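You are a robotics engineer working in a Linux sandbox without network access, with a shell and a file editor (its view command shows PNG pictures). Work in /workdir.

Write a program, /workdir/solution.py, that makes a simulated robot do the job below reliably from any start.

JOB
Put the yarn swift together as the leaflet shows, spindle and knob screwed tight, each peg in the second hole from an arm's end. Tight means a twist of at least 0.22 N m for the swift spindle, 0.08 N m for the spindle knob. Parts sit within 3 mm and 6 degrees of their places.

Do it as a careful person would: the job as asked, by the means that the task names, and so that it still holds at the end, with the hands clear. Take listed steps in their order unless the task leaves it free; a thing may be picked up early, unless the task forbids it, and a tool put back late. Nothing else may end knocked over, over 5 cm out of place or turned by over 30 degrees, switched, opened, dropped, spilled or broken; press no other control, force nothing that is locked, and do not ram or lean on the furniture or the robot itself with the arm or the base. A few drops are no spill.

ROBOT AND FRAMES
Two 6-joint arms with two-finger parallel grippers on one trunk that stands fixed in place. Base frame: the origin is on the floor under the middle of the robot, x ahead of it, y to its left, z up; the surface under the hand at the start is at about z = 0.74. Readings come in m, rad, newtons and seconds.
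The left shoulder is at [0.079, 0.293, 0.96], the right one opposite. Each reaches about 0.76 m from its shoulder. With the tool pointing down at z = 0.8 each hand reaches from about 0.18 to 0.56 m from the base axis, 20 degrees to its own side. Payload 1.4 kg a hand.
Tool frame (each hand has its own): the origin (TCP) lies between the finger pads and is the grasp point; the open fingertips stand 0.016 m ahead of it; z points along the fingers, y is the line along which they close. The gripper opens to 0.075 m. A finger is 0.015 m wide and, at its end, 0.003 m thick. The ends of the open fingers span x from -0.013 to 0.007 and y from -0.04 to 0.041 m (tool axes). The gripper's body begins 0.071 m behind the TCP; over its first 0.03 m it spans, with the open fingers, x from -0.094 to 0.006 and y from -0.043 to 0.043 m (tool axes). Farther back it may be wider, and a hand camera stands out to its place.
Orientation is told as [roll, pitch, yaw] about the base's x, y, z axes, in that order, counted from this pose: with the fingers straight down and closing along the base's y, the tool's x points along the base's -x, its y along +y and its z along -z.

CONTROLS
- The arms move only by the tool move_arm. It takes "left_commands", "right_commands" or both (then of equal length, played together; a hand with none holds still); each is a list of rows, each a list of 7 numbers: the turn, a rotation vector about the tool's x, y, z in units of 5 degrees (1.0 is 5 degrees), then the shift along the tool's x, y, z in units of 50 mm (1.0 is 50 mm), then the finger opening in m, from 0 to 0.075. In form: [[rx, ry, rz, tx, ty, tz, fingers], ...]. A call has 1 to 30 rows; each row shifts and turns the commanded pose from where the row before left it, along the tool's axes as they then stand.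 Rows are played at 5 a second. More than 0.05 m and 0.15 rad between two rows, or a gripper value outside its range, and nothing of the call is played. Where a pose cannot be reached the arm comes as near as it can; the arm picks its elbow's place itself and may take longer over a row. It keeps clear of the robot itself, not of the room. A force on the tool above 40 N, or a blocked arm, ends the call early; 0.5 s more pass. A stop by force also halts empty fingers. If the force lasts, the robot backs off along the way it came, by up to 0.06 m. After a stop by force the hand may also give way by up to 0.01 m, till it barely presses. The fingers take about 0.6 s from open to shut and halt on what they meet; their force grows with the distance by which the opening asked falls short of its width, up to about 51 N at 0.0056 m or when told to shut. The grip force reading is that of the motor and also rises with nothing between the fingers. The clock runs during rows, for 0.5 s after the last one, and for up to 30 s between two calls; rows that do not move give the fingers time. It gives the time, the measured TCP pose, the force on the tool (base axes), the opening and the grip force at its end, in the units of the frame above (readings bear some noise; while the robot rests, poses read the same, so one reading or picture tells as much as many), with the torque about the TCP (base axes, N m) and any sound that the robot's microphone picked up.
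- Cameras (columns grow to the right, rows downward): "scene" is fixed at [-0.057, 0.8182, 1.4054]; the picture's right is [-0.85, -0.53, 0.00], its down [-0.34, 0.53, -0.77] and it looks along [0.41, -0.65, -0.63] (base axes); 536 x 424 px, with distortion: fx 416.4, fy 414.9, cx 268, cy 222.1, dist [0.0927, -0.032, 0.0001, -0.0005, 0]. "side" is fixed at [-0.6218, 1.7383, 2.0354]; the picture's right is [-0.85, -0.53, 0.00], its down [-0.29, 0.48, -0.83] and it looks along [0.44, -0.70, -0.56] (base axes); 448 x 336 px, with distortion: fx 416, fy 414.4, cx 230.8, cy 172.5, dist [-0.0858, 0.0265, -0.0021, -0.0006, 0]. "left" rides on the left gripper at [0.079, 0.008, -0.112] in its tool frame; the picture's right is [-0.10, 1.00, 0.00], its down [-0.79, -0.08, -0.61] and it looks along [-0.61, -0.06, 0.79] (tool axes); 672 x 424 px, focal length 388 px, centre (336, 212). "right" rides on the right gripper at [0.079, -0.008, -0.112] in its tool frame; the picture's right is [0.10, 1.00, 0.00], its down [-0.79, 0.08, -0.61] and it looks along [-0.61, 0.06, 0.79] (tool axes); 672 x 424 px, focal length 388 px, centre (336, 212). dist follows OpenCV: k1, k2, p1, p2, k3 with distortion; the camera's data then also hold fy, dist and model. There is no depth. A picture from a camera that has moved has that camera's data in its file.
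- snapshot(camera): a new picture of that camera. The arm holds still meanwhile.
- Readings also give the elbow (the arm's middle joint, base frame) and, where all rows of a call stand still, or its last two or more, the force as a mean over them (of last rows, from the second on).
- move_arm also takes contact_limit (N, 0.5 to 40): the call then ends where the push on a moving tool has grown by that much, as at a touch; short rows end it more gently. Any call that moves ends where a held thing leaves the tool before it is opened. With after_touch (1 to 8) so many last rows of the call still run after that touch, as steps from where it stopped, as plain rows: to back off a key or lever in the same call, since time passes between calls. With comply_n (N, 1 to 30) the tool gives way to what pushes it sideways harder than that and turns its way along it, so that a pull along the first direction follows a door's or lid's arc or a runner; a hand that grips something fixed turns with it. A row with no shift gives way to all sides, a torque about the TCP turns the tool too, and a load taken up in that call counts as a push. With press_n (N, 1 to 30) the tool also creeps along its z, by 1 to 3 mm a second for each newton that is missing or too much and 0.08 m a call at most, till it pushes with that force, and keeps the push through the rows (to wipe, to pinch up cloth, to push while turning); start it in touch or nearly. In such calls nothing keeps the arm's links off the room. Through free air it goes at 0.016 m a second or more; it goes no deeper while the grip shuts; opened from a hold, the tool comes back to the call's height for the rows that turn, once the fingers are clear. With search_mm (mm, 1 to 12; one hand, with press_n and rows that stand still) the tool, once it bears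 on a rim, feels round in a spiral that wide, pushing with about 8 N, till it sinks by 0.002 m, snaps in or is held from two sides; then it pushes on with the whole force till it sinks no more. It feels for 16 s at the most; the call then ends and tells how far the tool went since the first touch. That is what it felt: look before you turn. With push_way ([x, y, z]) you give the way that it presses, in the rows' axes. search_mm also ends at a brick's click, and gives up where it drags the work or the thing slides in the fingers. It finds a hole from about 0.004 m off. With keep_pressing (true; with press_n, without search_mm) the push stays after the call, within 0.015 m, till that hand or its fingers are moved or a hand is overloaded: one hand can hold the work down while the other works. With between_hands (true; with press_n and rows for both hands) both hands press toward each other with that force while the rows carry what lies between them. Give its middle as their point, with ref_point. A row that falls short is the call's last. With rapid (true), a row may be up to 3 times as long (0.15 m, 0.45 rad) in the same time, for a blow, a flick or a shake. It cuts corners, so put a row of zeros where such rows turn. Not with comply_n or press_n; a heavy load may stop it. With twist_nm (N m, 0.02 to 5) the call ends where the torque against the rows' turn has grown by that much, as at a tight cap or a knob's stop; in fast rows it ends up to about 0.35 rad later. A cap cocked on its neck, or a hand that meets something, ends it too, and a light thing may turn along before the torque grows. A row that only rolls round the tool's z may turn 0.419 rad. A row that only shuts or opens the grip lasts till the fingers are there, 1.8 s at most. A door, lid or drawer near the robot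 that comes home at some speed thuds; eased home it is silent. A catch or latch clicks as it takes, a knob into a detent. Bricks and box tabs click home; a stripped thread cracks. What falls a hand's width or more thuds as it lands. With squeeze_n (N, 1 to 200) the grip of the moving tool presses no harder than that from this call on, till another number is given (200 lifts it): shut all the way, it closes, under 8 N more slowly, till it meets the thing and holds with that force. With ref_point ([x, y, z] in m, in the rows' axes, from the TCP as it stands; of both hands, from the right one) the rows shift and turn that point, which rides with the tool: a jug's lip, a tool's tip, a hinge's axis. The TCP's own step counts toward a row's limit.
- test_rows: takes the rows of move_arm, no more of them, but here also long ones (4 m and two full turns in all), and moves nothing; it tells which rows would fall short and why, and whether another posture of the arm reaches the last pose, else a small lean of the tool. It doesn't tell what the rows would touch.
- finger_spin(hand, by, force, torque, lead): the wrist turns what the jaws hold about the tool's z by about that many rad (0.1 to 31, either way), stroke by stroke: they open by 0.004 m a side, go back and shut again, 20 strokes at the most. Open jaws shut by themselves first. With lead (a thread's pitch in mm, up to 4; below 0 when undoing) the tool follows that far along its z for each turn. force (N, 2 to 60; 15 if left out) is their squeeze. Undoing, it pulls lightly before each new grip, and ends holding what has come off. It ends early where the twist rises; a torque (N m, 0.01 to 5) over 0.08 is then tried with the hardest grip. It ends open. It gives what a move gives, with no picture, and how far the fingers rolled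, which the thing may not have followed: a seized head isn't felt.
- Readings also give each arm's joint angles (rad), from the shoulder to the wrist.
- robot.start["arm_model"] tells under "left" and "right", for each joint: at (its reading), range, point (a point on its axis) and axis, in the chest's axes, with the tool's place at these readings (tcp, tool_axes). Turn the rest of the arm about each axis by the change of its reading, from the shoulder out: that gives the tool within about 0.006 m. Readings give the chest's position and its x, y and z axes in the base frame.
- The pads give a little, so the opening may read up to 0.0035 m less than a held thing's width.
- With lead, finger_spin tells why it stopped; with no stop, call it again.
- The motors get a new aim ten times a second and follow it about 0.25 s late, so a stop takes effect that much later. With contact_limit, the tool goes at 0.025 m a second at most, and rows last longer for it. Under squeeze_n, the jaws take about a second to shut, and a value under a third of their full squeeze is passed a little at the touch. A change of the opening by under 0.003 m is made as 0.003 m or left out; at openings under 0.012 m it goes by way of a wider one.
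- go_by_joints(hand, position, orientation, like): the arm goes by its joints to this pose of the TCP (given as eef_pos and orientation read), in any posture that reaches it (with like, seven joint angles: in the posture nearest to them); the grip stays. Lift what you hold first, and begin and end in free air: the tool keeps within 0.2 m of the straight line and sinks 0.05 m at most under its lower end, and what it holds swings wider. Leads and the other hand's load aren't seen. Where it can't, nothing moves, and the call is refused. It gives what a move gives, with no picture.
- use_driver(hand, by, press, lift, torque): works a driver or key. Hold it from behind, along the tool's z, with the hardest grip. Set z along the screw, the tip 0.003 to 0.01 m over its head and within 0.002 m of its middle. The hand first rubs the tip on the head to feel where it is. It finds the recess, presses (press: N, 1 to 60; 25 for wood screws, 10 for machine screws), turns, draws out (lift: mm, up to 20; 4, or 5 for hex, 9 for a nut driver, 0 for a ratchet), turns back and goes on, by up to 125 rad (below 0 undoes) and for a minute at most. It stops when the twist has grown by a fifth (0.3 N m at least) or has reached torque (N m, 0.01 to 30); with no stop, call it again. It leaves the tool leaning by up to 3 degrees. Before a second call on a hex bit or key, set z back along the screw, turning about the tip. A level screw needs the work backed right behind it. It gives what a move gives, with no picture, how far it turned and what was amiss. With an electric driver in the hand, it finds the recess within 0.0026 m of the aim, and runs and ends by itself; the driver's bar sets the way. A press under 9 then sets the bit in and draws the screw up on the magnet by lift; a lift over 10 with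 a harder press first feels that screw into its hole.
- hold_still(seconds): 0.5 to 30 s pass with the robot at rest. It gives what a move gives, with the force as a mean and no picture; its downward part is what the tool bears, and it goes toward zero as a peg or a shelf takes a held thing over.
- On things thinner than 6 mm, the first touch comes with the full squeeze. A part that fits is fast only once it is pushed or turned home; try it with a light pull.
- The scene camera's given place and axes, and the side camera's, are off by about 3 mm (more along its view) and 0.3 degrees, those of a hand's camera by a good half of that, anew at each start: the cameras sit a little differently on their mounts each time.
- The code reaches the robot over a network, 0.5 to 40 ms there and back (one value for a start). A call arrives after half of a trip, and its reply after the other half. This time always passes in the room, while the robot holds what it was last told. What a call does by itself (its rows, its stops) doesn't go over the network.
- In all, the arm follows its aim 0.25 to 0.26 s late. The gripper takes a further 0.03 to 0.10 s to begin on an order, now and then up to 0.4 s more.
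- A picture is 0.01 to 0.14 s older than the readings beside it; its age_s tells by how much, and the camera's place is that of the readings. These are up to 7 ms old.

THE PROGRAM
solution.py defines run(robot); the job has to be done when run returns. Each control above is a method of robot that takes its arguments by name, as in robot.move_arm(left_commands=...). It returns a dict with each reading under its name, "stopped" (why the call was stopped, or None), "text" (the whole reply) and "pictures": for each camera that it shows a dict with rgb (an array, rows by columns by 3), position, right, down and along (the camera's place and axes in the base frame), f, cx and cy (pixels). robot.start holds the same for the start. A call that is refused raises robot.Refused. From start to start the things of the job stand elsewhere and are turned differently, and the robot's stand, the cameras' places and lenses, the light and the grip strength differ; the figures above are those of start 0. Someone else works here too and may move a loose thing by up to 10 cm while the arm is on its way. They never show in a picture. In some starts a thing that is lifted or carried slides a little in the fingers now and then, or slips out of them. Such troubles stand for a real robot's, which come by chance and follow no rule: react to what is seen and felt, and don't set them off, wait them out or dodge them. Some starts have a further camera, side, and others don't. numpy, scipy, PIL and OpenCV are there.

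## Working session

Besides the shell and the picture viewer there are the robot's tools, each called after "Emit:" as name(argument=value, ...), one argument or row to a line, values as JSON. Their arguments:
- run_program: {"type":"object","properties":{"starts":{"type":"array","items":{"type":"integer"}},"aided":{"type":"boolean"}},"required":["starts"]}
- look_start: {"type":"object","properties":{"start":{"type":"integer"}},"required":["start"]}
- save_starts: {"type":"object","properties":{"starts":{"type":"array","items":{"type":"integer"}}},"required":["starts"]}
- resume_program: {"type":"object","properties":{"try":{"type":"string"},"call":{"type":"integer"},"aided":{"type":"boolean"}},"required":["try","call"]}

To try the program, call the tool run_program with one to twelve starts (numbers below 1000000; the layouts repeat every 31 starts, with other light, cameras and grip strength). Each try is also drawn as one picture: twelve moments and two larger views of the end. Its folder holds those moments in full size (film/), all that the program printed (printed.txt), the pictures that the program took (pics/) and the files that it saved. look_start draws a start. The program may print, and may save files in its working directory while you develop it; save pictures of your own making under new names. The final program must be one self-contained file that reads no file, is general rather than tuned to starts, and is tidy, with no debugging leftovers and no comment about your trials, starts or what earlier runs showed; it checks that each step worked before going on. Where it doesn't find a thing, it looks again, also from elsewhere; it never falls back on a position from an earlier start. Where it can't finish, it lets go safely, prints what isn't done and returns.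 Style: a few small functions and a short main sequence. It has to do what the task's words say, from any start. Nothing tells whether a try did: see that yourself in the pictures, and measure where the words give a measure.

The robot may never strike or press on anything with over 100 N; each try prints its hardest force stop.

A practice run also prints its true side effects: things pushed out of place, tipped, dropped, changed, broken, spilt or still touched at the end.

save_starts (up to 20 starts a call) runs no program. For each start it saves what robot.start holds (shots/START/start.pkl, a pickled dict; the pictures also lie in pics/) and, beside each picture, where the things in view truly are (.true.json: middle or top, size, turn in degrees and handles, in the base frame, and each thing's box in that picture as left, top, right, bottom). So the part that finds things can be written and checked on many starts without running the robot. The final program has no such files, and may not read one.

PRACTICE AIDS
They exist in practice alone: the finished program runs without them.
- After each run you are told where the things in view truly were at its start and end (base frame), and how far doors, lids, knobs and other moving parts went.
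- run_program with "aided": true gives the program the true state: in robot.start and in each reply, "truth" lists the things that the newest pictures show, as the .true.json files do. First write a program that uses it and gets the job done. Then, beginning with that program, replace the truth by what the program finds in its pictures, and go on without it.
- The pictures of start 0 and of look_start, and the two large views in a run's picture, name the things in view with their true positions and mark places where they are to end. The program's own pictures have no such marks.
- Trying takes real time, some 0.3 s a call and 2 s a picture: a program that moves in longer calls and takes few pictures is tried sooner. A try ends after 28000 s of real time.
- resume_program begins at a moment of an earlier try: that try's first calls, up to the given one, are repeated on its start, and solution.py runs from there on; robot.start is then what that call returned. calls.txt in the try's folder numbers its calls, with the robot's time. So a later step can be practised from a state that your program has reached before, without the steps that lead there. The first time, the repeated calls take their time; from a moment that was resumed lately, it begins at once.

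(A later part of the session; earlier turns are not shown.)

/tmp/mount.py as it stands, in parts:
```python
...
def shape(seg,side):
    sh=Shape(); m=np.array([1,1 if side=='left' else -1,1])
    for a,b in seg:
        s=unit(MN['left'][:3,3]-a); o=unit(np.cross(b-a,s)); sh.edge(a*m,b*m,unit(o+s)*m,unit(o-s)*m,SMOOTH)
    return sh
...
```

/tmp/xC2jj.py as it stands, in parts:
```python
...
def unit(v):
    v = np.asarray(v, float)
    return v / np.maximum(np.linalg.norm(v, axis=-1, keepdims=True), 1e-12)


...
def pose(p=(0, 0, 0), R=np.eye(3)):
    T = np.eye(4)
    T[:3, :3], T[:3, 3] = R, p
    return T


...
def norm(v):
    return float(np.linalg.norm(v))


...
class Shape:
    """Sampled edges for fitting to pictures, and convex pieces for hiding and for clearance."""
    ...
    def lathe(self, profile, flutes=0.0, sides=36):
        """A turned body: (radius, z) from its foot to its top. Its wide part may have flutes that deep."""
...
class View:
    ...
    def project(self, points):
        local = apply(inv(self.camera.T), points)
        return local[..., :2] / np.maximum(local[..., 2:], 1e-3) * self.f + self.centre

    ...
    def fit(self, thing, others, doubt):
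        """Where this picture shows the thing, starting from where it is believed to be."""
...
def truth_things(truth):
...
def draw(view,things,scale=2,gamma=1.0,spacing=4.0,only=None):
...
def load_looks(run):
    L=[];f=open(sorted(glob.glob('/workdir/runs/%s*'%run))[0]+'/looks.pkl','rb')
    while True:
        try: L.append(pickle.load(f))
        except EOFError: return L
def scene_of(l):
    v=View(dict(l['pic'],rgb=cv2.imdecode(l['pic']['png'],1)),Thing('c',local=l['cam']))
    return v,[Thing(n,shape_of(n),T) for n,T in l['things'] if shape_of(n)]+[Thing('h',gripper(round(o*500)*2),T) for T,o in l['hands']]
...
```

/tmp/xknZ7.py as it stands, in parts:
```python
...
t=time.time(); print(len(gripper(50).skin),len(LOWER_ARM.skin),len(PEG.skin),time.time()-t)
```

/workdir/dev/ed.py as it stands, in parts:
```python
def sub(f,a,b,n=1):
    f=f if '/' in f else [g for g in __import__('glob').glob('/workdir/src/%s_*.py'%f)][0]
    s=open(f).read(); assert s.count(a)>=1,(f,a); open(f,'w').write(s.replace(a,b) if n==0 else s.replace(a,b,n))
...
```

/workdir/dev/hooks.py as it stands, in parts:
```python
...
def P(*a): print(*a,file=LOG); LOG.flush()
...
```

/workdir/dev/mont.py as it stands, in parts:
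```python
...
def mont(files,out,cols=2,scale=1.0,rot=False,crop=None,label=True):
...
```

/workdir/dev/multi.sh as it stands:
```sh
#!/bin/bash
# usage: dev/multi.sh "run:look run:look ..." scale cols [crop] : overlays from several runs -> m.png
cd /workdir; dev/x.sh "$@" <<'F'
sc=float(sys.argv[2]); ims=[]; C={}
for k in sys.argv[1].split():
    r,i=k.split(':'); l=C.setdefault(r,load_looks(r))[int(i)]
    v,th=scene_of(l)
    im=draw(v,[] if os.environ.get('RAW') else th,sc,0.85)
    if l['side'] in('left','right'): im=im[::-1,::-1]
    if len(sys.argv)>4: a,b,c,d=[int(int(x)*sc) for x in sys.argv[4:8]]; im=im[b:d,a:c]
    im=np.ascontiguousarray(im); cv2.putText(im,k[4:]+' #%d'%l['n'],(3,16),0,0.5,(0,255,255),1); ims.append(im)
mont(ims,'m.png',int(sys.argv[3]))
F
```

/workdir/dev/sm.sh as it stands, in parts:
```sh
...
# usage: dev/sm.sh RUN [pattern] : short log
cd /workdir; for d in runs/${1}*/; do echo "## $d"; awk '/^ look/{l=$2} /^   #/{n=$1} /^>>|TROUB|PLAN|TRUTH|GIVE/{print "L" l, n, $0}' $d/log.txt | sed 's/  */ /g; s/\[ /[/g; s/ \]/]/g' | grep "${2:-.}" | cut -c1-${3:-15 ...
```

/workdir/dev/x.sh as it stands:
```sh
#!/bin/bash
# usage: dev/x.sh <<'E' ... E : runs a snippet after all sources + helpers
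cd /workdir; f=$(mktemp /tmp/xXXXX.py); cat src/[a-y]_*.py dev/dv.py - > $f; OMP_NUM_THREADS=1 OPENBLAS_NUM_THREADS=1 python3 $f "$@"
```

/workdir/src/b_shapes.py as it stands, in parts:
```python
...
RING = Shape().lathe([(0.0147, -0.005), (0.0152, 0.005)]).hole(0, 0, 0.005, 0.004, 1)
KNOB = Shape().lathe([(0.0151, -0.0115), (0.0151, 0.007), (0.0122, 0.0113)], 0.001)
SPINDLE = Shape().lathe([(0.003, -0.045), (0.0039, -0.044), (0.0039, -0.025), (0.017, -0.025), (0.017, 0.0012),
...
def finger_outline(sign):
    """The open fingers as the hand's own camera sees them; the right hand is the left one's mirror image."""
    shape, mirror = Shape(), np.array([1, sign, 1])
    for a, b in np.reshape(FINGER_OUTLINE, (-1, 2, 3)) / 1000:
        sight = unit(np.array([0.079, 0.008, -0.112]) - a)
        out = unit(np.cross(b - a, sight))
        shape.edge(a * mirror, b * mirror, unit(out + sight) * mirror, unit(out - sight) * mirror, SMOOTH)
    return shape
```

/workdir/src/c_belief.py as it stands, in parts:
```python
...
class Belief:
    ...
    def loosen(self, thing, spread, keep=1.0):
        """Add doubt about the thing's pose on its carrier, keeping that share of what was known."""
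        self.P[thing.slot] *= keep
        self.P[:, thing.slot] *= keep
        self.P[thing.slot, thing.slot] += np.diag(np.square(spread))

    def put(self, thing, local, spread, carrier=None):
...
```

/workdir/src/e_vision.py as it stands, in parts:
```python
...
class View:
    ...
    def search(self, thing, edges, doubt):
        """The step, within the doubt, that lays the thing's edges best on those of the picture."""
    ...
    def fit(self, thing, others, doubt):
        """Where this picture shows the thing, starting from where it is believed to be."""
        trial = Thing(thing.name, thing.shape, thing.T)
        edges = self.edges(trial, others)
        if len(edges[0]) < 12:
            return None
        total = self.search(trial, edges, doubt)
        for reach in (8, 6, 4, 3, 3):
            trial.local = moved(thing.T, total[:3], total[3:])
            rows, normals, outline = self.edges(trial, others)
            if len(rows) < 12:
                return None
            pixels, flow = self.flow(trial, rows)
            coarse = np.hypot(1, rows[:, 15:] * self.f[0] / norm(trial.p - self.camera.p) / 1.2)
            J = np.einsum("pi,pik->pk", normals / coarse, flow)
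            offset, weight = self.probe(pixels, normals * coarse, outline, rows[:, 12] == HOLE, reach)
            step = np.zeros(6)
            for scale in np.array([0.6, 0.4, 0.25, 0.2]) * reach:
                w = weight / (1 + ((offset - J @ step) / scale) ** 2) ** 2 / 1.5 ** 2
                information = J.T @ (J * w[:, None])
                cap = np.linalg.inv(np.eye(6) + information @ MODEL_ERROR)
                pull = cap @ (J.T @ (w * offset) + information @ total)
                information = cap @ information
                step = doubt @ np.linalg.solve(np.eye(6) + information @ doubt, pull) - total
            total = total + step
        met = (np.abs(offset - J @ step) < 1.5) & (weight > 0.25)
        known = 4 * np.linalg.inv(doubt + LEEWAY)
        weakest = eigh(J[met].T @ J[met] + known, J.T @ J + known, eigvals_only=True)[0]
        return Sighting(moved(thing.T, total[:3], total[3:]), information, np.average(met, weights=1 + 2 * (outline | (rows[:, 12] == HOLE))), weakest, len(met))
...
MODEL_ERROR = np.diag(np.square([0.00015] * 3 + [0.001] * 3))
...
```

```bash
cd /workdir; for s in 7 10; do echo "=== $s"; grep -B9 -m1 -E "TROUBLE" runs/018_start$s/log.txt | sed 's/F \[.*g 0/g 0/' | cut -c1-170; done; grep -h "TRUTH re-put" runs/018*/log.txt | awk '{print}' | cut -c1-100 | grep -v -E " (-?9[0-9]|-?8[0-9])\.[0-9 ]*\] deg" | head -30
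```

```text
=== 7
   #52 74.5s r 4r  [0.3036, 0.2315, 0.8249] g 0.0202 0 
 look 18 right Larm spindle! Ufoot spindle!
PLAN spindle 1.6 left [ 0.   -0.7   0.03  0.01  0.  ]
   #54 82.2s r 30r  [0.3988, -0.5148, 0.9367] g 0.0202 0 
   #55 84.5s r 9r  [0.1556, -0.5856, 0.9493] g 0.0202 0 
   #56 87.5s l 11r  [0.3582, 0.3109, 0.8036] g 0.0279 0 
 look 19 left Larm(-4,0,0|0.9) spindle! Ufoot(1,0,2|0.3) spindle(-2,5,-0|2.9)
   #58 88.9s l 3r  [0.3498, 0.301, 0.7631] g 0.0279 0 
 look 20 left Larm spindle! Ufoot spindle!
TROUBLE spindle_in the spindle is not where it was
=== 10
>> home [  0.2   0.2 -28.3] -28.299999999999997
   #229 422.0s l 1r  [0.4471, 0.111, 0.829] g 0.0456 0 
   #230 423.4s l 4r  [0.4419, 0.1119, 0.8802] g 0.0456 0 
 look 66 left Larm Lfoot Ufoot spindle knob. ring. block(-1,-1,0|0.2)
>> lower arm left off [ 0.1  0.1 -0.3] tilt [-0.   0.2] yaw -0.0 
== checkpoint la call 231
PLAN upper arm 2.0 left [0.   0.6  0.04 0.03 0.  ]
   #232 430.6s l 28r  [0.3304, -0.1999, 0.8183] g 0.0517 0 
 look 67 left Uarm! block(-1,-0,-0|0.2) peg peg Uarm!
TROUBLE ua the upper arm is not where it was
TRUTH re-put lower foot [1.1 1.6 0.3] mm [-0.4 -0.1 41.7] deg
TRUTH re-put lower foot [-0.2  1.6 -0. ] mm [ -0.   -0.  -49.5] deg
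TRUTH re-put lower foot [-1.9 -0.9 -0. ] mm [ -0.    0.  -36.3] deg
TRUTH re-put lower foot [-7.6  5.5  0.2] mm [-0.  -0.  -0.1] deg
TRUTH re-put lower foot [-1.5  1.6  0.3] mm [ -0.4   0.1 -66.8] deg
TRUTH re-put knob [-69.  -59.9   0.7] mm [ -0.  -0. -25.] deg
TRUTH re-put lower arm [-0.7  1.1  0.6] mm [-0.1 -0.2 34.2] deg
TRUTH re-put upper arm [-0.3 -0.1  0.8] mm [ -0.9   0.3 -31.7] deg
TRUTH re-put lower arm [-0.3 -0.   0.3] mm [-0.6  1.2 58.9] deg
TRUTH re-put upper arm [-0.2  0.7 -0.3] mm [  0.3  -1.4 -75.6] deg
TRUTH re-put lower arm [-0.3  0.4 -0.1] mm [ -0.1  -0.  -16.7] deg
TRUTH re-put upper arm [ 1.6 -0.4  0.2] mm [ 0.1 -0.  16.1] deg
TRUTH re-put lower arm [1.4 2.  0.2] mm [  0.1   0.2 -18.2] deg
TRUTH re-put lower arm [2.4 1.4 0.1] mm [  0.    0.1 -13.2] deg
TRUTH re-put lower arm [2.7 0.4 0. ] mm [-0.1 -0.  -7.8] deg
TRUTH re-put lower arm [ 2.2 -0.1  0.1] mm [ 0.1 -0.  -5.5] deg
TRUTH re-put lower arm [ 0.4 -0.4  1.1] mm [ 0.1 -0.  -9.5] deg
TRUTH re-put lower foot [ 5.4 -3.   0.1] mm [-0.   0.  -0.1] deg
TRUTH re-put lower arm [-2.4  1.7 -0.3] mm [-0.   0.1 -9.7] deg
TRUTH re-put lower foot [-1.2  1.2  0.4] mm [-0.5  0.1  2.5] deg
TRUTH re-put peg [ -1.4 -70.5 -33.5] mm [-1.8  8.2 23.9] deg
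TRUTH re-put lower arm [-3.5 -3.1 -0.4] mm [  0.1  -0.5 -33. ] deg
TRUTH re-put lower arm [-0.8  1.6 -0.3] mm [  0.3   0.3 -10.1] deg
TRUTH re-put lower arm [-0.5  1.6 -0. ] mm [ 0.9  0.9 -4.4] deg
TRUTH re-put lower foot [-8.3  5.3  0.1] mm [ 0.   0.1 -0.2] deg
TRUTH re-put lower foot [-0.4  1.1  0.1] mm [-0.4 -0.  63.4] deg
TRUTH re-put ring [ 81.3 152.1  -0.1] mm [  0.   0. -57.] deg
TRUTH re-put lower foot [ 1.8  3.9 -0. ] mm [ -0.   -0.  -27.7] deg
TRUTH re-put lower foot [1.5 2.  0. ] mm [ -0.1   0.  -50. ] deg
TRUTH re-put ring [37. 20.  0.] mm [ 0.  0. 14.] deg
```

```bash
cd /workdir; grep -n -A1 -B1 "finger_spin" runs/012_start7/log.txt | cut -c1-330 | head -24; echo; sed -n '/checkpoint feet/,/TROUBLE/p' runs/018_start7/log.txt | sed 's/F \[.*g 0/g 0/' | cut -c1-150 | head -24; sed -n '272,283p' runs/013_start13/log.txt | cut -c1-200
```

```text
101-   #86 124.5s l 1r  [0.4111, 0.05, 0.7912] F [-0.2, 0.5, 0.6] M [0.03, 0.0, 0.03] g 0.0538 0 
102:   #87 206.0s l finger_spin {'by': 20, 'force': 20, 'torque': 0.3, 'lead': 1.25} [0.4112, 0.0473, 0.7941] F [0.1, 1.2, -0.2] M [0.0, 0.01, 0.04] g 0.0750 0 left_mean force: [0.05, -0.59, 0.2] | right_mean force: [-0.09, -0.1, 0.08] | fingers rolled: 12.305 | strokes: 6
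103-   #88 206.7s l go_by_joints {'position': [0.4112, 0.0473, 0.7941], 'orientation': [0.037, 0.002, -2.313], 'like': [0.726, 0.745, 0.0, 1.56, 0.799, 1.573, -1.588]} [0.4109, 0.0469, 0.7942] F [0.0, 0.6, 0.9] M [0.01, 0.01, 0.04] g 0.0750 0 
--
105->> spindle screwed off [ 0.2 -0.2  7.7] tilt [-0.2 -0.4]  true [0.411, 0.062, 0.794] y94 est-true [ 0.6 -0.2  2.3]
106:   #90 276.6s l finger_spin {'by': 20, 'force': 20, 'torque': 0.3, 'lead': 1.25} [0.4121, 0.0479, 0.7964] F [0.0, -0.9, 0.2] M [-0.01, -0.04, 0.0] g 0.0750 0 left_mean force: [0.34, -0.76, 0.3] | right_mean force: [-0.02, -0.14, 0.08] | fingers rolled: 9.425 | strokes: 4
107-   #91 277.3s l go_by_joints {'position': [0.4121, 0.0479, 0.7964], 'orientation': [0.05, -0.008, -2.318], 'like': [0.719, 0.73, 0.0, 1.578, 0.784, 1.56, -1.599]} [0.4117, 0.0471, 0.7966] F [-0.2, -0.2, -0.6] M [-0.04, 0.02, 0.01] g 0.0750 0 
--
109->> spindle screwed off [ 0.2 -0.2  7.7] tilt [-0.2 -0.4]  true [0.412, 0.062, 0.792] y-84 est-true [-0.2 -0.4  4.1]
110:   #93 352.9s l finger_spin {'by': 20, 'force': 20, 'torque': 0.3, 'lead': 1.25} [0.4165, 0.0517, 0.8017] F [-1.1, 0.8, 0.2] M [-0.02, 0.01, 0.03] g 0.0746 0 left_mean force: [-0.39, -0.05, 0.39] | right_mean force: [0.05, -0.23, -0.03] | fingers rolled: 5.149 | strokes: 4
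111-   #94 353.6s l go_by_joints {'position': [0.4165, 0.0517, 0.8017], 'orientation': [0.05, -0.016, -2.314], 'like': [0.703, 0.723, 0.0, 1.564, 0.805, 1.553, -1.611]} [0.4161, 0.0512, 0.8018] F [-0.2, -0.3, -0.4] M [0.0, 0.01, -0.04] g 0.0746 0 
--
113->> spindle screwed off [ 0.2 -0.2  7.7] tilt [-0.2 -0.4]  true [0.412, 0.063, 0.791] y-19 est-true [ 0.5 -0.9  5.1]
114:   #96 436.7s l finger_spin {'by': 20, 'force': 20, 'torque': 0.3, 'lead': 1.25} [0.4171, 0.061, 0.7967] F [0.4, 1.7, -0.3] M [0.0, -0.02, -0.01] g 0.0517 0 left_mean force: [-0.79, 0.78, -0.25] | right_mean force: [0.05, -0.03, 0.13] | fingers rolled: 11.816 | strokes: 7 | stopped: the twist at the wrist rose to the torque 
115-   #97 437.4s l go_by_joints {'position': [0.4171, 0.061, 0.7967], 'orientation': [0.009, -0.017, -0.766], 'like': [0.609, 0.92, 0.0, 1.223, 0.979, 1.576, -0.159]} [0.4174, 0.0611, 0.7968] F [-0.5, 0.8, 0.2] M [0.0, 0.02, 0.01] g 0.0517 0 

== checkpoint feet call 37
PLAN spindle inf None None
PLAN relay 2.9 [0.35 0.26 0.76] right [ 0.    0.5  -0.04  0.01  0.  ]
   #38 52.8s l 22r  [0.1608, 0.5728, 0.9528] g 0.0578 0 
   #39 58.7s r 24r  [0.4636, -0.0719, 0.8233] g 0.0283 0 
 look 14 right block(-19,22,-2|2.3) Lfoot(2,-1,-2|0.3) peg spindle peg Ufoot knob
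   #41 60.4s r 3r  [0.4557, -0.0568, 0.7806] g 0.0283 0 
 look 15 right block(-1,0,1|0.1) spindle Ufoot(-1,0,0|0.3) peg Lfoot knob! peg. knob!
   #43 61.5s r 1r  [0.4525, -0.0555, 0.775] g 0.0283 0 
   #44 62.4s r 1r  [0.4532, -0.0559, 0.7749] g 0.0283 0 
   #45 63.1s r 1r  [0.4525, -0.0553, 0.7748] g 0.0062 59 
   #46 64.4s r 4r  [0.4478, -0.0583, 0.8014] g 0.0062 59 
 look 16 right block(0,-1,1|0.1) peg Lfoot Ufoot peg knob spindle.
   #48 70.0s r 21r  [0.3227, 0.228, 0.8032] g 0.0062 59 
 look 17 right Larm! Ufoot(-10,7,-3|0.1) spindle. Larm
   #50 71.9s r 4r  [0.3165, 0.2364, 0.7821] g 0.0062 59 
   #51 73.2s r 1r  [0.3186, 0.2383, 0.7853] g 0.0202 0 
   #52 74.5s r 4r  [0.3036, 0.2315, 0.8249] g 0.0202 0 
 look 18 right Larm spindle! Ufoot spindle!
PLAN spindle 1.6 left [ 0.   -0.7   0.03  0.01  0.  ]
   #54 82.2s r 30r  [0.3988, -0.5148, 0.9367] g 0.0202 0 
   #55 84.5s r 9r  [0.1556, -0.5856, 0.9493] g 0.0202 0 
   #56 87.5s l 11r  [0.3582, 0.3109, 0.8036] g 0.0279 0 
 look 19 left Larm(-4,0,0|0.9) spindle! Ufoot(1,0,2|0.3) spindle(-2,5,-0|2.9)
PLAN lower arm 1.4 left [3.14 0.15 0.03 0.03 0.  ]
   #199 287.8s l 19r  [0.2301, 0.4962, 0.813] F [-0.6, -0.4, 1.4] M [-0.04, 0.02, 0.0] g 0.0524 0 
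 look 60 left Larm(1,-1,0|0.1)
   #201 289.0s l 3r  [0.234, 0.4982, 0.7666] F [-0.7, 0.6, 1.0] M [0.01, 0.03, 0.0] g 0.0524 0 
 look 61 left Larm
   #203 289.9s l 1r  [0.2333, 0.4963, 0.7611] F [-0.1, 0.3, 0.3] M [0.02, 0.02, -0.01] g 0.0524 0 
   #204 291.1s l 1r  [0.2332, 0.4951, 0.7605] F [-0.5, 0.4, 1.3] M [-0.08, 0.03, -0.02] g 0.0316 52 
   #205 292.5s l 4r  [0.2308, 0.4909, 0.7915] F [0.1, 0.2, -2.5] M [0.05, -0.06, -0.02] g 0.0316 52 
 look 62 left Larm
   #207 294.5s l 30r  [0.2302, 0.4909, 0.8884] F [-0.5, -0.8, 0.2] M [0.04, -0.02, -0.05] g 0.0000 40 stopped in row 4 (left hand): the held thing left the tool; the commanded pose is now the measured
   #208 295.2s l go_by_joints {'position': [0.2302, 0.4909, 0.8884], 'orientation': [-0.016, -0.112, 1.426], 'like': [-0.901, 0.051, 0.0, 2.133, 0.855, 1.613, 0.522]} [0.2301, 0.4907, 0.8882] F [0.3, 
TROUBLE la the left arm was stopped: stopped in row 4 (left hand): the held thing left the tool; the commanded pose is now the measured one
```

```bash
cd /workdir; dev/multi.sh "018_start7:15 018_start7:16 018_start7:17 018_start7:18 018_start7:19 018_start10:67" 0.75 3
```

```text
(no output)
```

View /workdir/m.png

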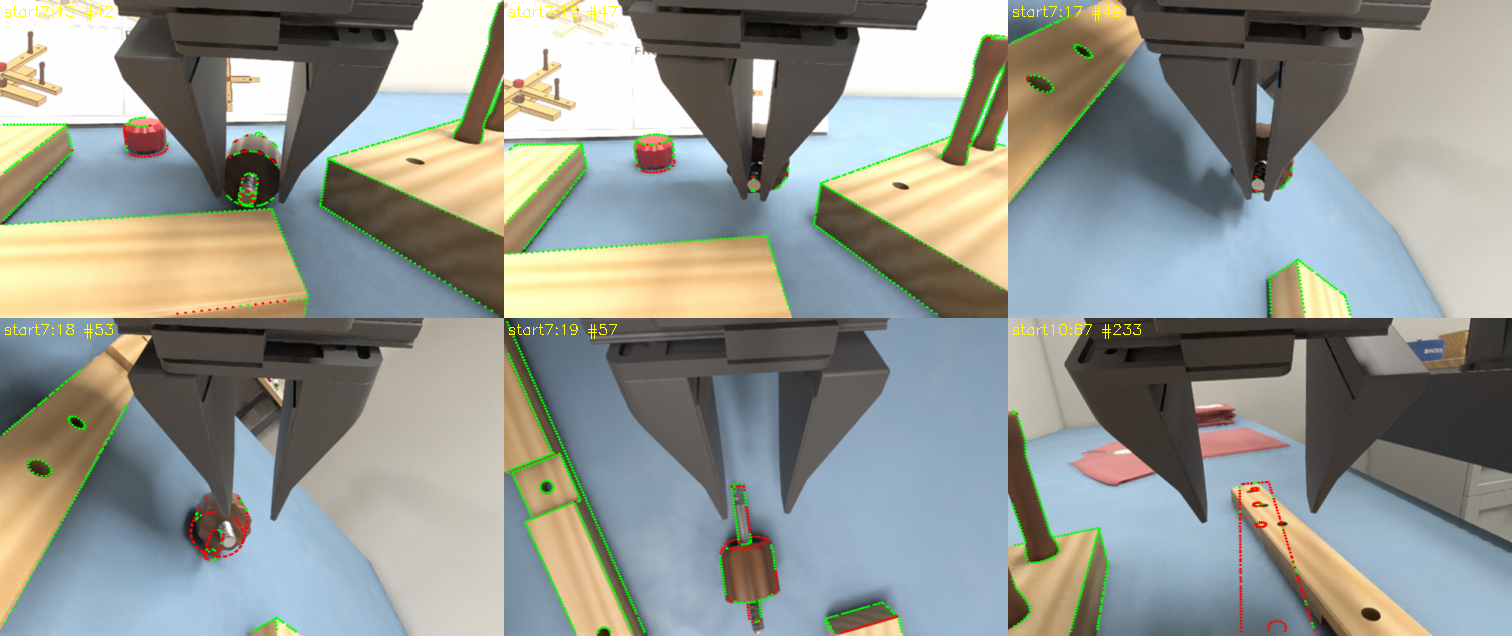

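```bash
cd /workdir; cp -r src bak/src_1100; cat > /tmp/b.py <<'E'
import collections
# gather close views of small things with truth
D=[]
for d in sorted(glob.glob('runs/018_*')+glob.glob('runs/013_*')):
    L=load_looks(d.split('/')[1])
    for i,l in enumerate(L):
        if l['side'] not in('left','right'): continue
        tr=truth_things(l['truth'] or [])
        big=[(min([T for n,T in l['things'] if n==u.name],key=lambda T:norm(T[:3,3]-u.p))[:3,3]-u.p) for u in tr if u.name in('lower foot','block')]
        if not big or np.abs(big).max()>.003: continue
        off=np.mean(big,0)
        for u in tr:
            if u.name in('knob','ring','spindle','peg') and norm(u.p-l['cam'][:3,3])<.2:
                k=min([k for k,(n,T) in enumerate(l['things']) if n==u.name],key=lambda k:norm(l['things'][k][1][:3,3]-u.p))
                T=l['things'][k][1]
                if norm(T[:3,3]-u.p)<.009 and T[2,2]>.98: D.append((d[5:],i,u.name,k,u.p+off,{a:l[a] for a in('pic','cam','things','hands')}))
rng=np.random.default_rng(0); out=[]
for n in('knob','ring','spindle','peg'):
    c=[x for x in D if x[2]==n]; print(n,len(c)); out+=[c[i] for i in rng.permutation(len(c))[:70]]
pickle.dump(out,open('/tmp/small.pkl','wb'))
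E
dev/x.sh < /tmp/b.py
cat > /tmp/c.py <<'E'
import collections
def test(names):
  R=collections.defaultdict(list)
  for run,i,n,k,p,l in pickle.load(open('/tmp/small.pkl','rb')):
    if n not in names: continue
    v,th=scene_of(l); t=th[k]; t.local=pose(p,t.T[:3,:3]); s=unit(p-v.camera.p)
    D=np.diag(np.square([.002]*3+[.01,.01,.001])); D[:3,:3]+=np.outer(s,s)*.008**2
    f=v.fit(t,[o for o in th if o is not t],D)
    if f and f.count>40:
        e=f.T[:3,3]-p; side=unit(np.cross(s,Z)); R[n].append([e@s/norm(p-v.camera.p)*100,e@side*1000,e@np.cross(side,s)*1000,f.quality,p[2]>.78])
  for n in R:
    r=np.array(R[n])
    for up in(0,1):
        q=r[r[:,4]==up]
        if len(q): print(n,up,len(q),'los% side up quality',np.median(q,0)[:4],'sd',q.std(0)[:4])
test(['knob','ring','spindle','peg'])
E
dev/x.sh < /tmp/c.py
```

```text
Traceback (most recent call last):
  File "/tmp/xgHQz.py", line 1364, in <module>
    big=[(min([T for n,T in l['things'] if n==u.name],key=lambda T:norm(T[:3,3]-u.p))[:3,3]-u.p) for u in tr if u.name in('lower foot','block')]
          ~~~^^^^^^^^^^^^^^^^^^^^^^^^^^^^^^^^^^^^^^^^^^^^^^^^^^^^^^^^^^^^^^^^^^^^^^^^
ValueError: min() iterable argument is empty
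Traceback (most recent call last):
  File "/tmp/xU5FI.py", line 1371, in <module>
    test(['knob','ring','spindle','peg'])
    ~~~~^^^^^^^^^^^^^^^^^^^^^^^^^^^^^^^^^
  File "/tmp/xU5FI.py", line 1359, in test
    for run,i,n,k,p,l in pickle.load(open('/tmp/small.pkl','rb')):
                                     ~~~~^^^^^^^^^^^^^^^^^^^^^^^
FileNotFoundError: [Errno 2] No such file or directory: '/tmp/small.pkl'
```

```bash
cd /workdir; sed -i "s/if u.name in('lower foot','block')\]/if u.name in('lower foot','block') and u.name in dict(l['things'])]/; s/if u.name in('knob','ring','spindle','peg') and/if u.name in('knob','ring','spindle','peg') and u.name in dict(l['things']) and/" /tmp/b.py; dev/x.sh < /tmp/b.py;  dev/x.sh < /tmp/c.py
```

```text
knob 245
ring 407
spindle 586
peg 433
knob 0 18 los% side up quality [1.24 0.14 0.95 0.69] sd [3.56 0.67 0.72 0.19]
knob 1 4 los% side up quality [ 6.35 -0.1   1.76  0.86] sd [0.46 0.54 0.3  0.02]
ring 0 4 los% side up quality [-0.38 -0.23  0.58  0.98] sd [0.37 0.55 0.08 0.02]
ring 1 15 los% side up quality [-0.94  0.44 -0.16  1.  ] sd [2.61 0.49 0.84 0.23]
spindle 1 53 los% side up quality [-0.92  0.18  0.11  0.8 ] sd [0.9  0.44 0.43 0.15]
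peg 1 20 los% side up quality [-0.21  0.04 -0.09  0.89] sd [0.77 0.97 1.03 0.11]
```

```bash
cd /workdir; cat > /tmp/d.py <<'E'
ims=[]
for run,i in(('018_start18',68),('018_start18',70),('018_start18',73),('018_start22',84),('018_start3',91),('018_start3',88),('018_start22',81),('018_start18',67)):
    l=load_looks(run)[i]; v,th=scene_of(l); tr=truth_things(l['truth'])
    u=[u for u in tr if u.name=='knob'][0]; f=[u for u in tr if u.name in('lower foot','block')]
    off=np.mean([[t for t in th if t.name==a.name][0].p-a.p for a in f],0) if f else 0
    t=[t for t in th if t.name=='knob'][0]; t.local=pose(u.p+off,t.T[:3,:3])
    im=draw(v,th,3.6,.85,only=[t]); c=(v.project(t.p)*3.6).astype(int); im=np.pad(im,((200,200),(200,200),(0,0)))
    ims.append(im[c[1]+20:c[1]+380,c[0]+20:c[0]+380][::-1,::-1])
mont(ims,'m.png',4)
E
dev/x.sh < /tmp/d.py
```

```text
(no output)
```

View /workdir/m.png

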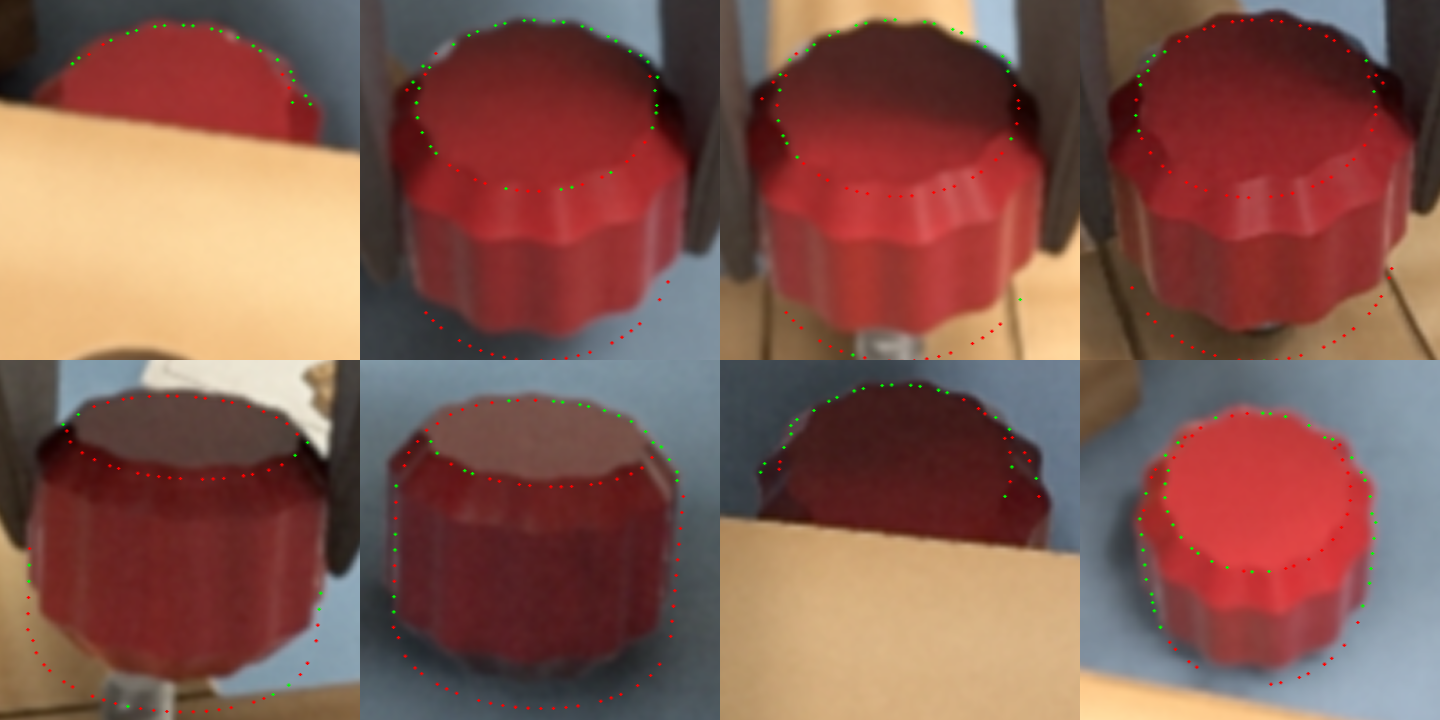

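```bash
cd /workdir; cat > /tmp/c2.py <<'E'
exec(open('/tmp/c.py').read().rsplit('test([',1)[0])
for prof in ([(0.012,-0.0115),(0.0151,-0.007),(0.0151,0.007),(0.012,0.0115)],[(0.011,-0.0115),(0.0151,-0.0065),(0.0151,0.007),(0.012,0.0115)],[(0.012,-0.0115),(0.0155,-0.007),(0.0155,0.007),(0.012,0.0115)],[(0.011,-0.0115),(0.0155,-0.0065),(0.0155,0.0068),(0.012,0.0115)],[(0.011,-0.0115),(0.0155,-0.0055),(0.0155,0.0068),(0.012,0.0115)]):
    KNOB=Shape().lathe(prof,0.001); print(prof); test(['knob'])
E
dev/x.sh < /tmp/c2.py
```

```text
[(0.012, -0.0115), (0.0151, -0.007), (0.0151, 0.007), (0.012, 0.0115)]
knob 0 18 los% side up quality [-0.57  0.08  0.61  0.87] sd [0.98 0.46 0.3  0.09]
knob 1 4 los% side up quality [ 0.8  -0.27  0.88  0.96] sd [0.91 0.64 0.34 0.02]
[(0.011, -0.0115), (0.0151, -0.0065), (0.0151, 0.007), (0.012, 0.0115)]
knob 0 19 los% side up quality [-0.82  0.08  0.5   0.9 ] sd [0.65 0.38 0.27 0.06]
knob 1 4 los% side up quality [-0.38 -0.3   0.66  0.94] sd [0.41 0.6  0.29 0.02]
[(0.012, -0.0115), (0.0155, -0.007), (0.0155, 0.007), (0.012, 0.0115)]
knob 0 20 los% side up quality [1.12 0.11 0.81 0.92] sd [0.64 0.47 0.29 0.04]
knob 1 4 los% side up quality [ 1.67 -0.35  1.05  0.93] sd [0.51 0.68 0.26 0.03]
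[(0.011, -0.0115), (0.0155, -0.0065), (0.0155, 0.0068), (0.012, 0.0115)]
knob 0 18 los% side up quality [0.29 0.22 0.65 0.94] sd [0.6  0.41 0.29 0.06]
knob 1 4 los% side up quality [ 0.39 -0.31  0.8   0.92] sd [0.55 0.64 0.24 0.03]
[(0.011, -0.0115), (0.0155, -0.0055), (0.0155, 0.0068), (0.012, 0.0115)]
knob 0 19 los% side up quality [-0.68  0.14  0.53  0.89] sd [0.98 0.42 0.28 0.07]
knob 1 4 los% side up quality [-0.24 -0.27  0.62  0.88] sd [0.49 0.61 0.33 0.04]
```

```bash
cd /workdir; for s in 10 18; do echo == $s; sed -n '/checkpoint spindle_in/,/checkpoint spindle call/p' runs/018_start$s/log.txt | grep -E "twist_nm|>>|truth lower foot" | sed "s/{'rapid': True, 'twist_nm': \(.*\)} \[[^]]*\]/\1/; s/stopped in row \([0-9]*\).*/STOP \1/; s/tilt.*true//; s/est-true.*//" | cut -c1-120 | tail -22; done
```

```text
== 10
   #120 193.5s l 17r 0.35 F [0.8, -0.9, 6.1] M [0.16, 0.34, 0.07] g 0.0338 55 
>> spindle tightened 0.58 False off [-0.1 -0.4  2.8]  [-0.6 -0.7  1.5]
    truth lower foot [0.427, 0.084, 0.752] y1 est y1 
   #124 202.5s l 27r 0.22 F [2.9, -1.5, 3.9] M [0.13, 0.32, 0.02] g 0.0338 55 
   #127 212.8s l 27r 0.22 F [1.2, -1.4, 3.0] M [-0.15, -0.11, 0.5] g 0.0338 55 
>> spindle turned 39.8 off [-0.2 -0.1  1.6] tilt [-0.7  0.3]  
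   #131 224.3s l 27r 0.22 F [1.3, -0.3, 4.1] M [-0.04, -0.08, 0.51] g 0.0331 55 
   #134 236.0s l 27r 0.22 F [1.0, -0.1, 4.0] M [-0.11, -0.13, 0.47] g 0.0331 55 
>> spindle turned 47.0 off [-0.1 -0.3  0.8]  [-0.7 -1.1  0.8]
    truth lower foot [0.426, 0.092, 0.752] y-139 est y41 
   #139 252.8s l 27r 0.22 F [-1.6, 1.1, 2.7] M [-0.21, -0.18, 0.41] g 0.0334 55 
   #142 263.2s l 27r 0.22 F [0.9, -0.5, 3.9] M [0.0, 0.1, 0.51] g 0.0338 55 
>> spindle turned 54.2 off [-0.3 -0.1  0.7]  [-0.4 -1.1  0.6]
    truth lower foot [0.423, 0.095, 0.752] y171 est y-9 
   #147 276.7s l 27r 0.22 F [-0.1, -0.7, 5.6] M [-0.03, -0.09, 0.48] g 0.0327 55 
   #150 290.4s l 27r 0.22 F [1.8, -0.7, 2.9] M [-0.02, 0.19, 0.45] g 0.0331 55 
>> spindle turned 61.5 off [-0.1  0.1  0.4]  [0.7 0.6 0.5]
    truth lower foot [0.418, 0.094, 0.752] y135 est y-45 
   #155 306.1s l 27r 0.22 F [-0.4, 0.0, 0.1] M [0.04, -0.07, -0.05] g 0.0334 55 STOP 27
>> spindle turned 65.0 off [-0.1  0.3  0.2] tilt [-0.4  0.3]  
   #160 316.9s l 17r 0.35 F [1.0, -0.5, -0.2] M [-0.07, 0.04, -0.07] g 0.0331 51 STOP 15
>> spindle tightened 0.40 True off [-0.1  0.3  0.2] tilt [-0.3  0.3]  
== 18
   #74 99.2s l 13r 0.22 F [2.4, -0.8, 2.0] M [-0.18, 0.05, 0.07] g 0.0328 58 
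   #77 107.0s l 13r 0.22 F [0.5, -0.8, 6.0] M [-0.14, -0.09, 0.01] g 0.0336 58 
>> spindle turned 11.7 off [-0.1 -0.1  6.3]  [ 0.1 -0.9  0.9]
    truth lower foot [0.398, 0.142, 0.752] y-1 est y-0 
   #81 114.6s l 13r 0.22 F [4.3, -0.4, 2.1] M [0.13, 0.32, 0.04] g 0.0330 58 
   #84 122.0s l 13r 0.22 F [1.3, -0.8, 2.7] M [-0.09, 0.08, 0.08] g 0.0336 58 
>> spindle turned 19.6 off [-0.2 -0.3  4.9]  [-0.3 -1.   0.5]
    truth lower foot [0.398, 0.142, 0.752] y-1 est y-1 
   #88 129.7s l 13r 0.22 F [0.5, -0.4, 4.9] M [-0.2, -0.23, 0.07] g 0.0331 58 
   #91 136.8s l 13r 0.22 F [5.0, -0.6, 1.7] M [0.1, 0.45, 0.05] g 0.0335 58 
>> spindle turned 27.4 off [-0.2 -0.4  3.4]  [-0.4 -1.   1. ]
    truth lower foot [0.398, 0.142, 0.752] y-1 est y-1 
   #95 144.8s l 13r 0.22 F [0.8, -0.3, 2.9] M [0.08, 0.03, 0.07] g 0.0332 58 
   #98 156.4s l 29r 0.22 F [4.5, -1.0, 2.3] M [0.12, 0.5, 0.07] g 0.0335 58 
>> spindle turned 35.2 off [-0.2 -0.4  1.9]  [-0.5 -1.1  1.5]
    truth lower foot [0.398, 0.142, 0.752] y-1 est y-1 
   #102 169.7s l 29r 0.22 F [-0.7, 1.1, 0.1] M [-0.05, -0.09, -0.03] g 0.0332 57 STOP 29
>> spindle turned 39.1 off [0.3 0.3 1.3]  [ 0.5 -0.6  1.3]
    truth lower foot [0.394, 0.145, 0.752] y-68 est y-69 
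   #108 179.3s l 17r 0.35 F [0.3, -0.2, -0.1] M [0.05, -0.21, -0.07] g 0.0328 58 STOP 9
>> spindle tightened 0.18 True off [0.3 0.1 1.2]  [-0.4 -3.6  1.2]
    truth lower foot [0.395, 0.151, 0.752] y-71 est y-71 
```

```bash
cd /workdir; PYTHONPATH=dev python3 - <<'E'
from ed import *
sub('src/b_shapes.py','KNOB = Shape().lathe([(0.0151, -0.0115), (0.0151, 0.007), (0.0122, 0.0113)], 0.001)','KNOB = Shape().lathe([(0.011, -0.0115), (0.0155, -0.0063), (0.0155, 0.007), (0.012, 0.0118)], 0.001)')
sub('src/c_belief.py','''        self.P[thing.slot, thing.slot] += np.diag(np.square(spread))
''','''        spread = np.diag(spread) if np.ndim(spread) == 1 else np.asarray(spread)
        self.P[thing.slot, thing.slot] += spread.T @ spread
''')
sub('src/e_vision.py','''        total = self.search(trial, edges, doubt)
''','''        total = self.search(trial, edges, doubt)
        range_error = np.r_[thing.p - self.camera.p, 0, 0, 0] * 0.0007 / thing.shape.radius
        model_error = MODEL_ERROR + np.outer(range_error, range_error)
''')
sub('src/e_vision.py','information @ MODEL_ERROR)','information @ model_error)')
sub('src/b_shapes.py','''    shape, mirror = Shape(), np.array([1, sign, 1])
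''','''    shape, mirror = Shape(), np.array([1, sign, 1])
    shape.radius = 1.0
''')
E
cat dev/ed.py; grep -n "checkpoint" runs/018_start18/log.txt | head -12
```

```text
def sub(f,a,b,n=1):
    f=f if '/' in f else [g for g in __import__('glob').glob('/workdir/src/%s_*.py'%f)][0]
    s=open(f).read(); assert s.count(a)>=1,(f,a); open(f,'w').write(s.replace(a,b) if n==0 else s.replace(a,b,n))
def between(f,a,b,new):
    f=f if '/' in f else [g for g in __import__('glob').glob('/workdir/src/%s_*.py'%f)][0]
    s=open(f).read(); i=s.index(a); j=s.index(b,i) if b else len(s); open(f,'w').write(s[:i]+new+s[j:])
20:== checkpoint lf call 17
52:== checkpoint feet call 42
80:== checkpoint spindle_in call 63
158:== checkpoint spindle call 114
197:== checkpoint ring call 142
244:== checkpoint la call 175
309:== checkpoint ua call 219
340:== checkpoint knob_on call 242
483:== checkpoint knob call 340
511:== checkpoint peg3 call 361
557:== checkpoint peg2 call 396
584:== checkpoint peg1 call 417
```

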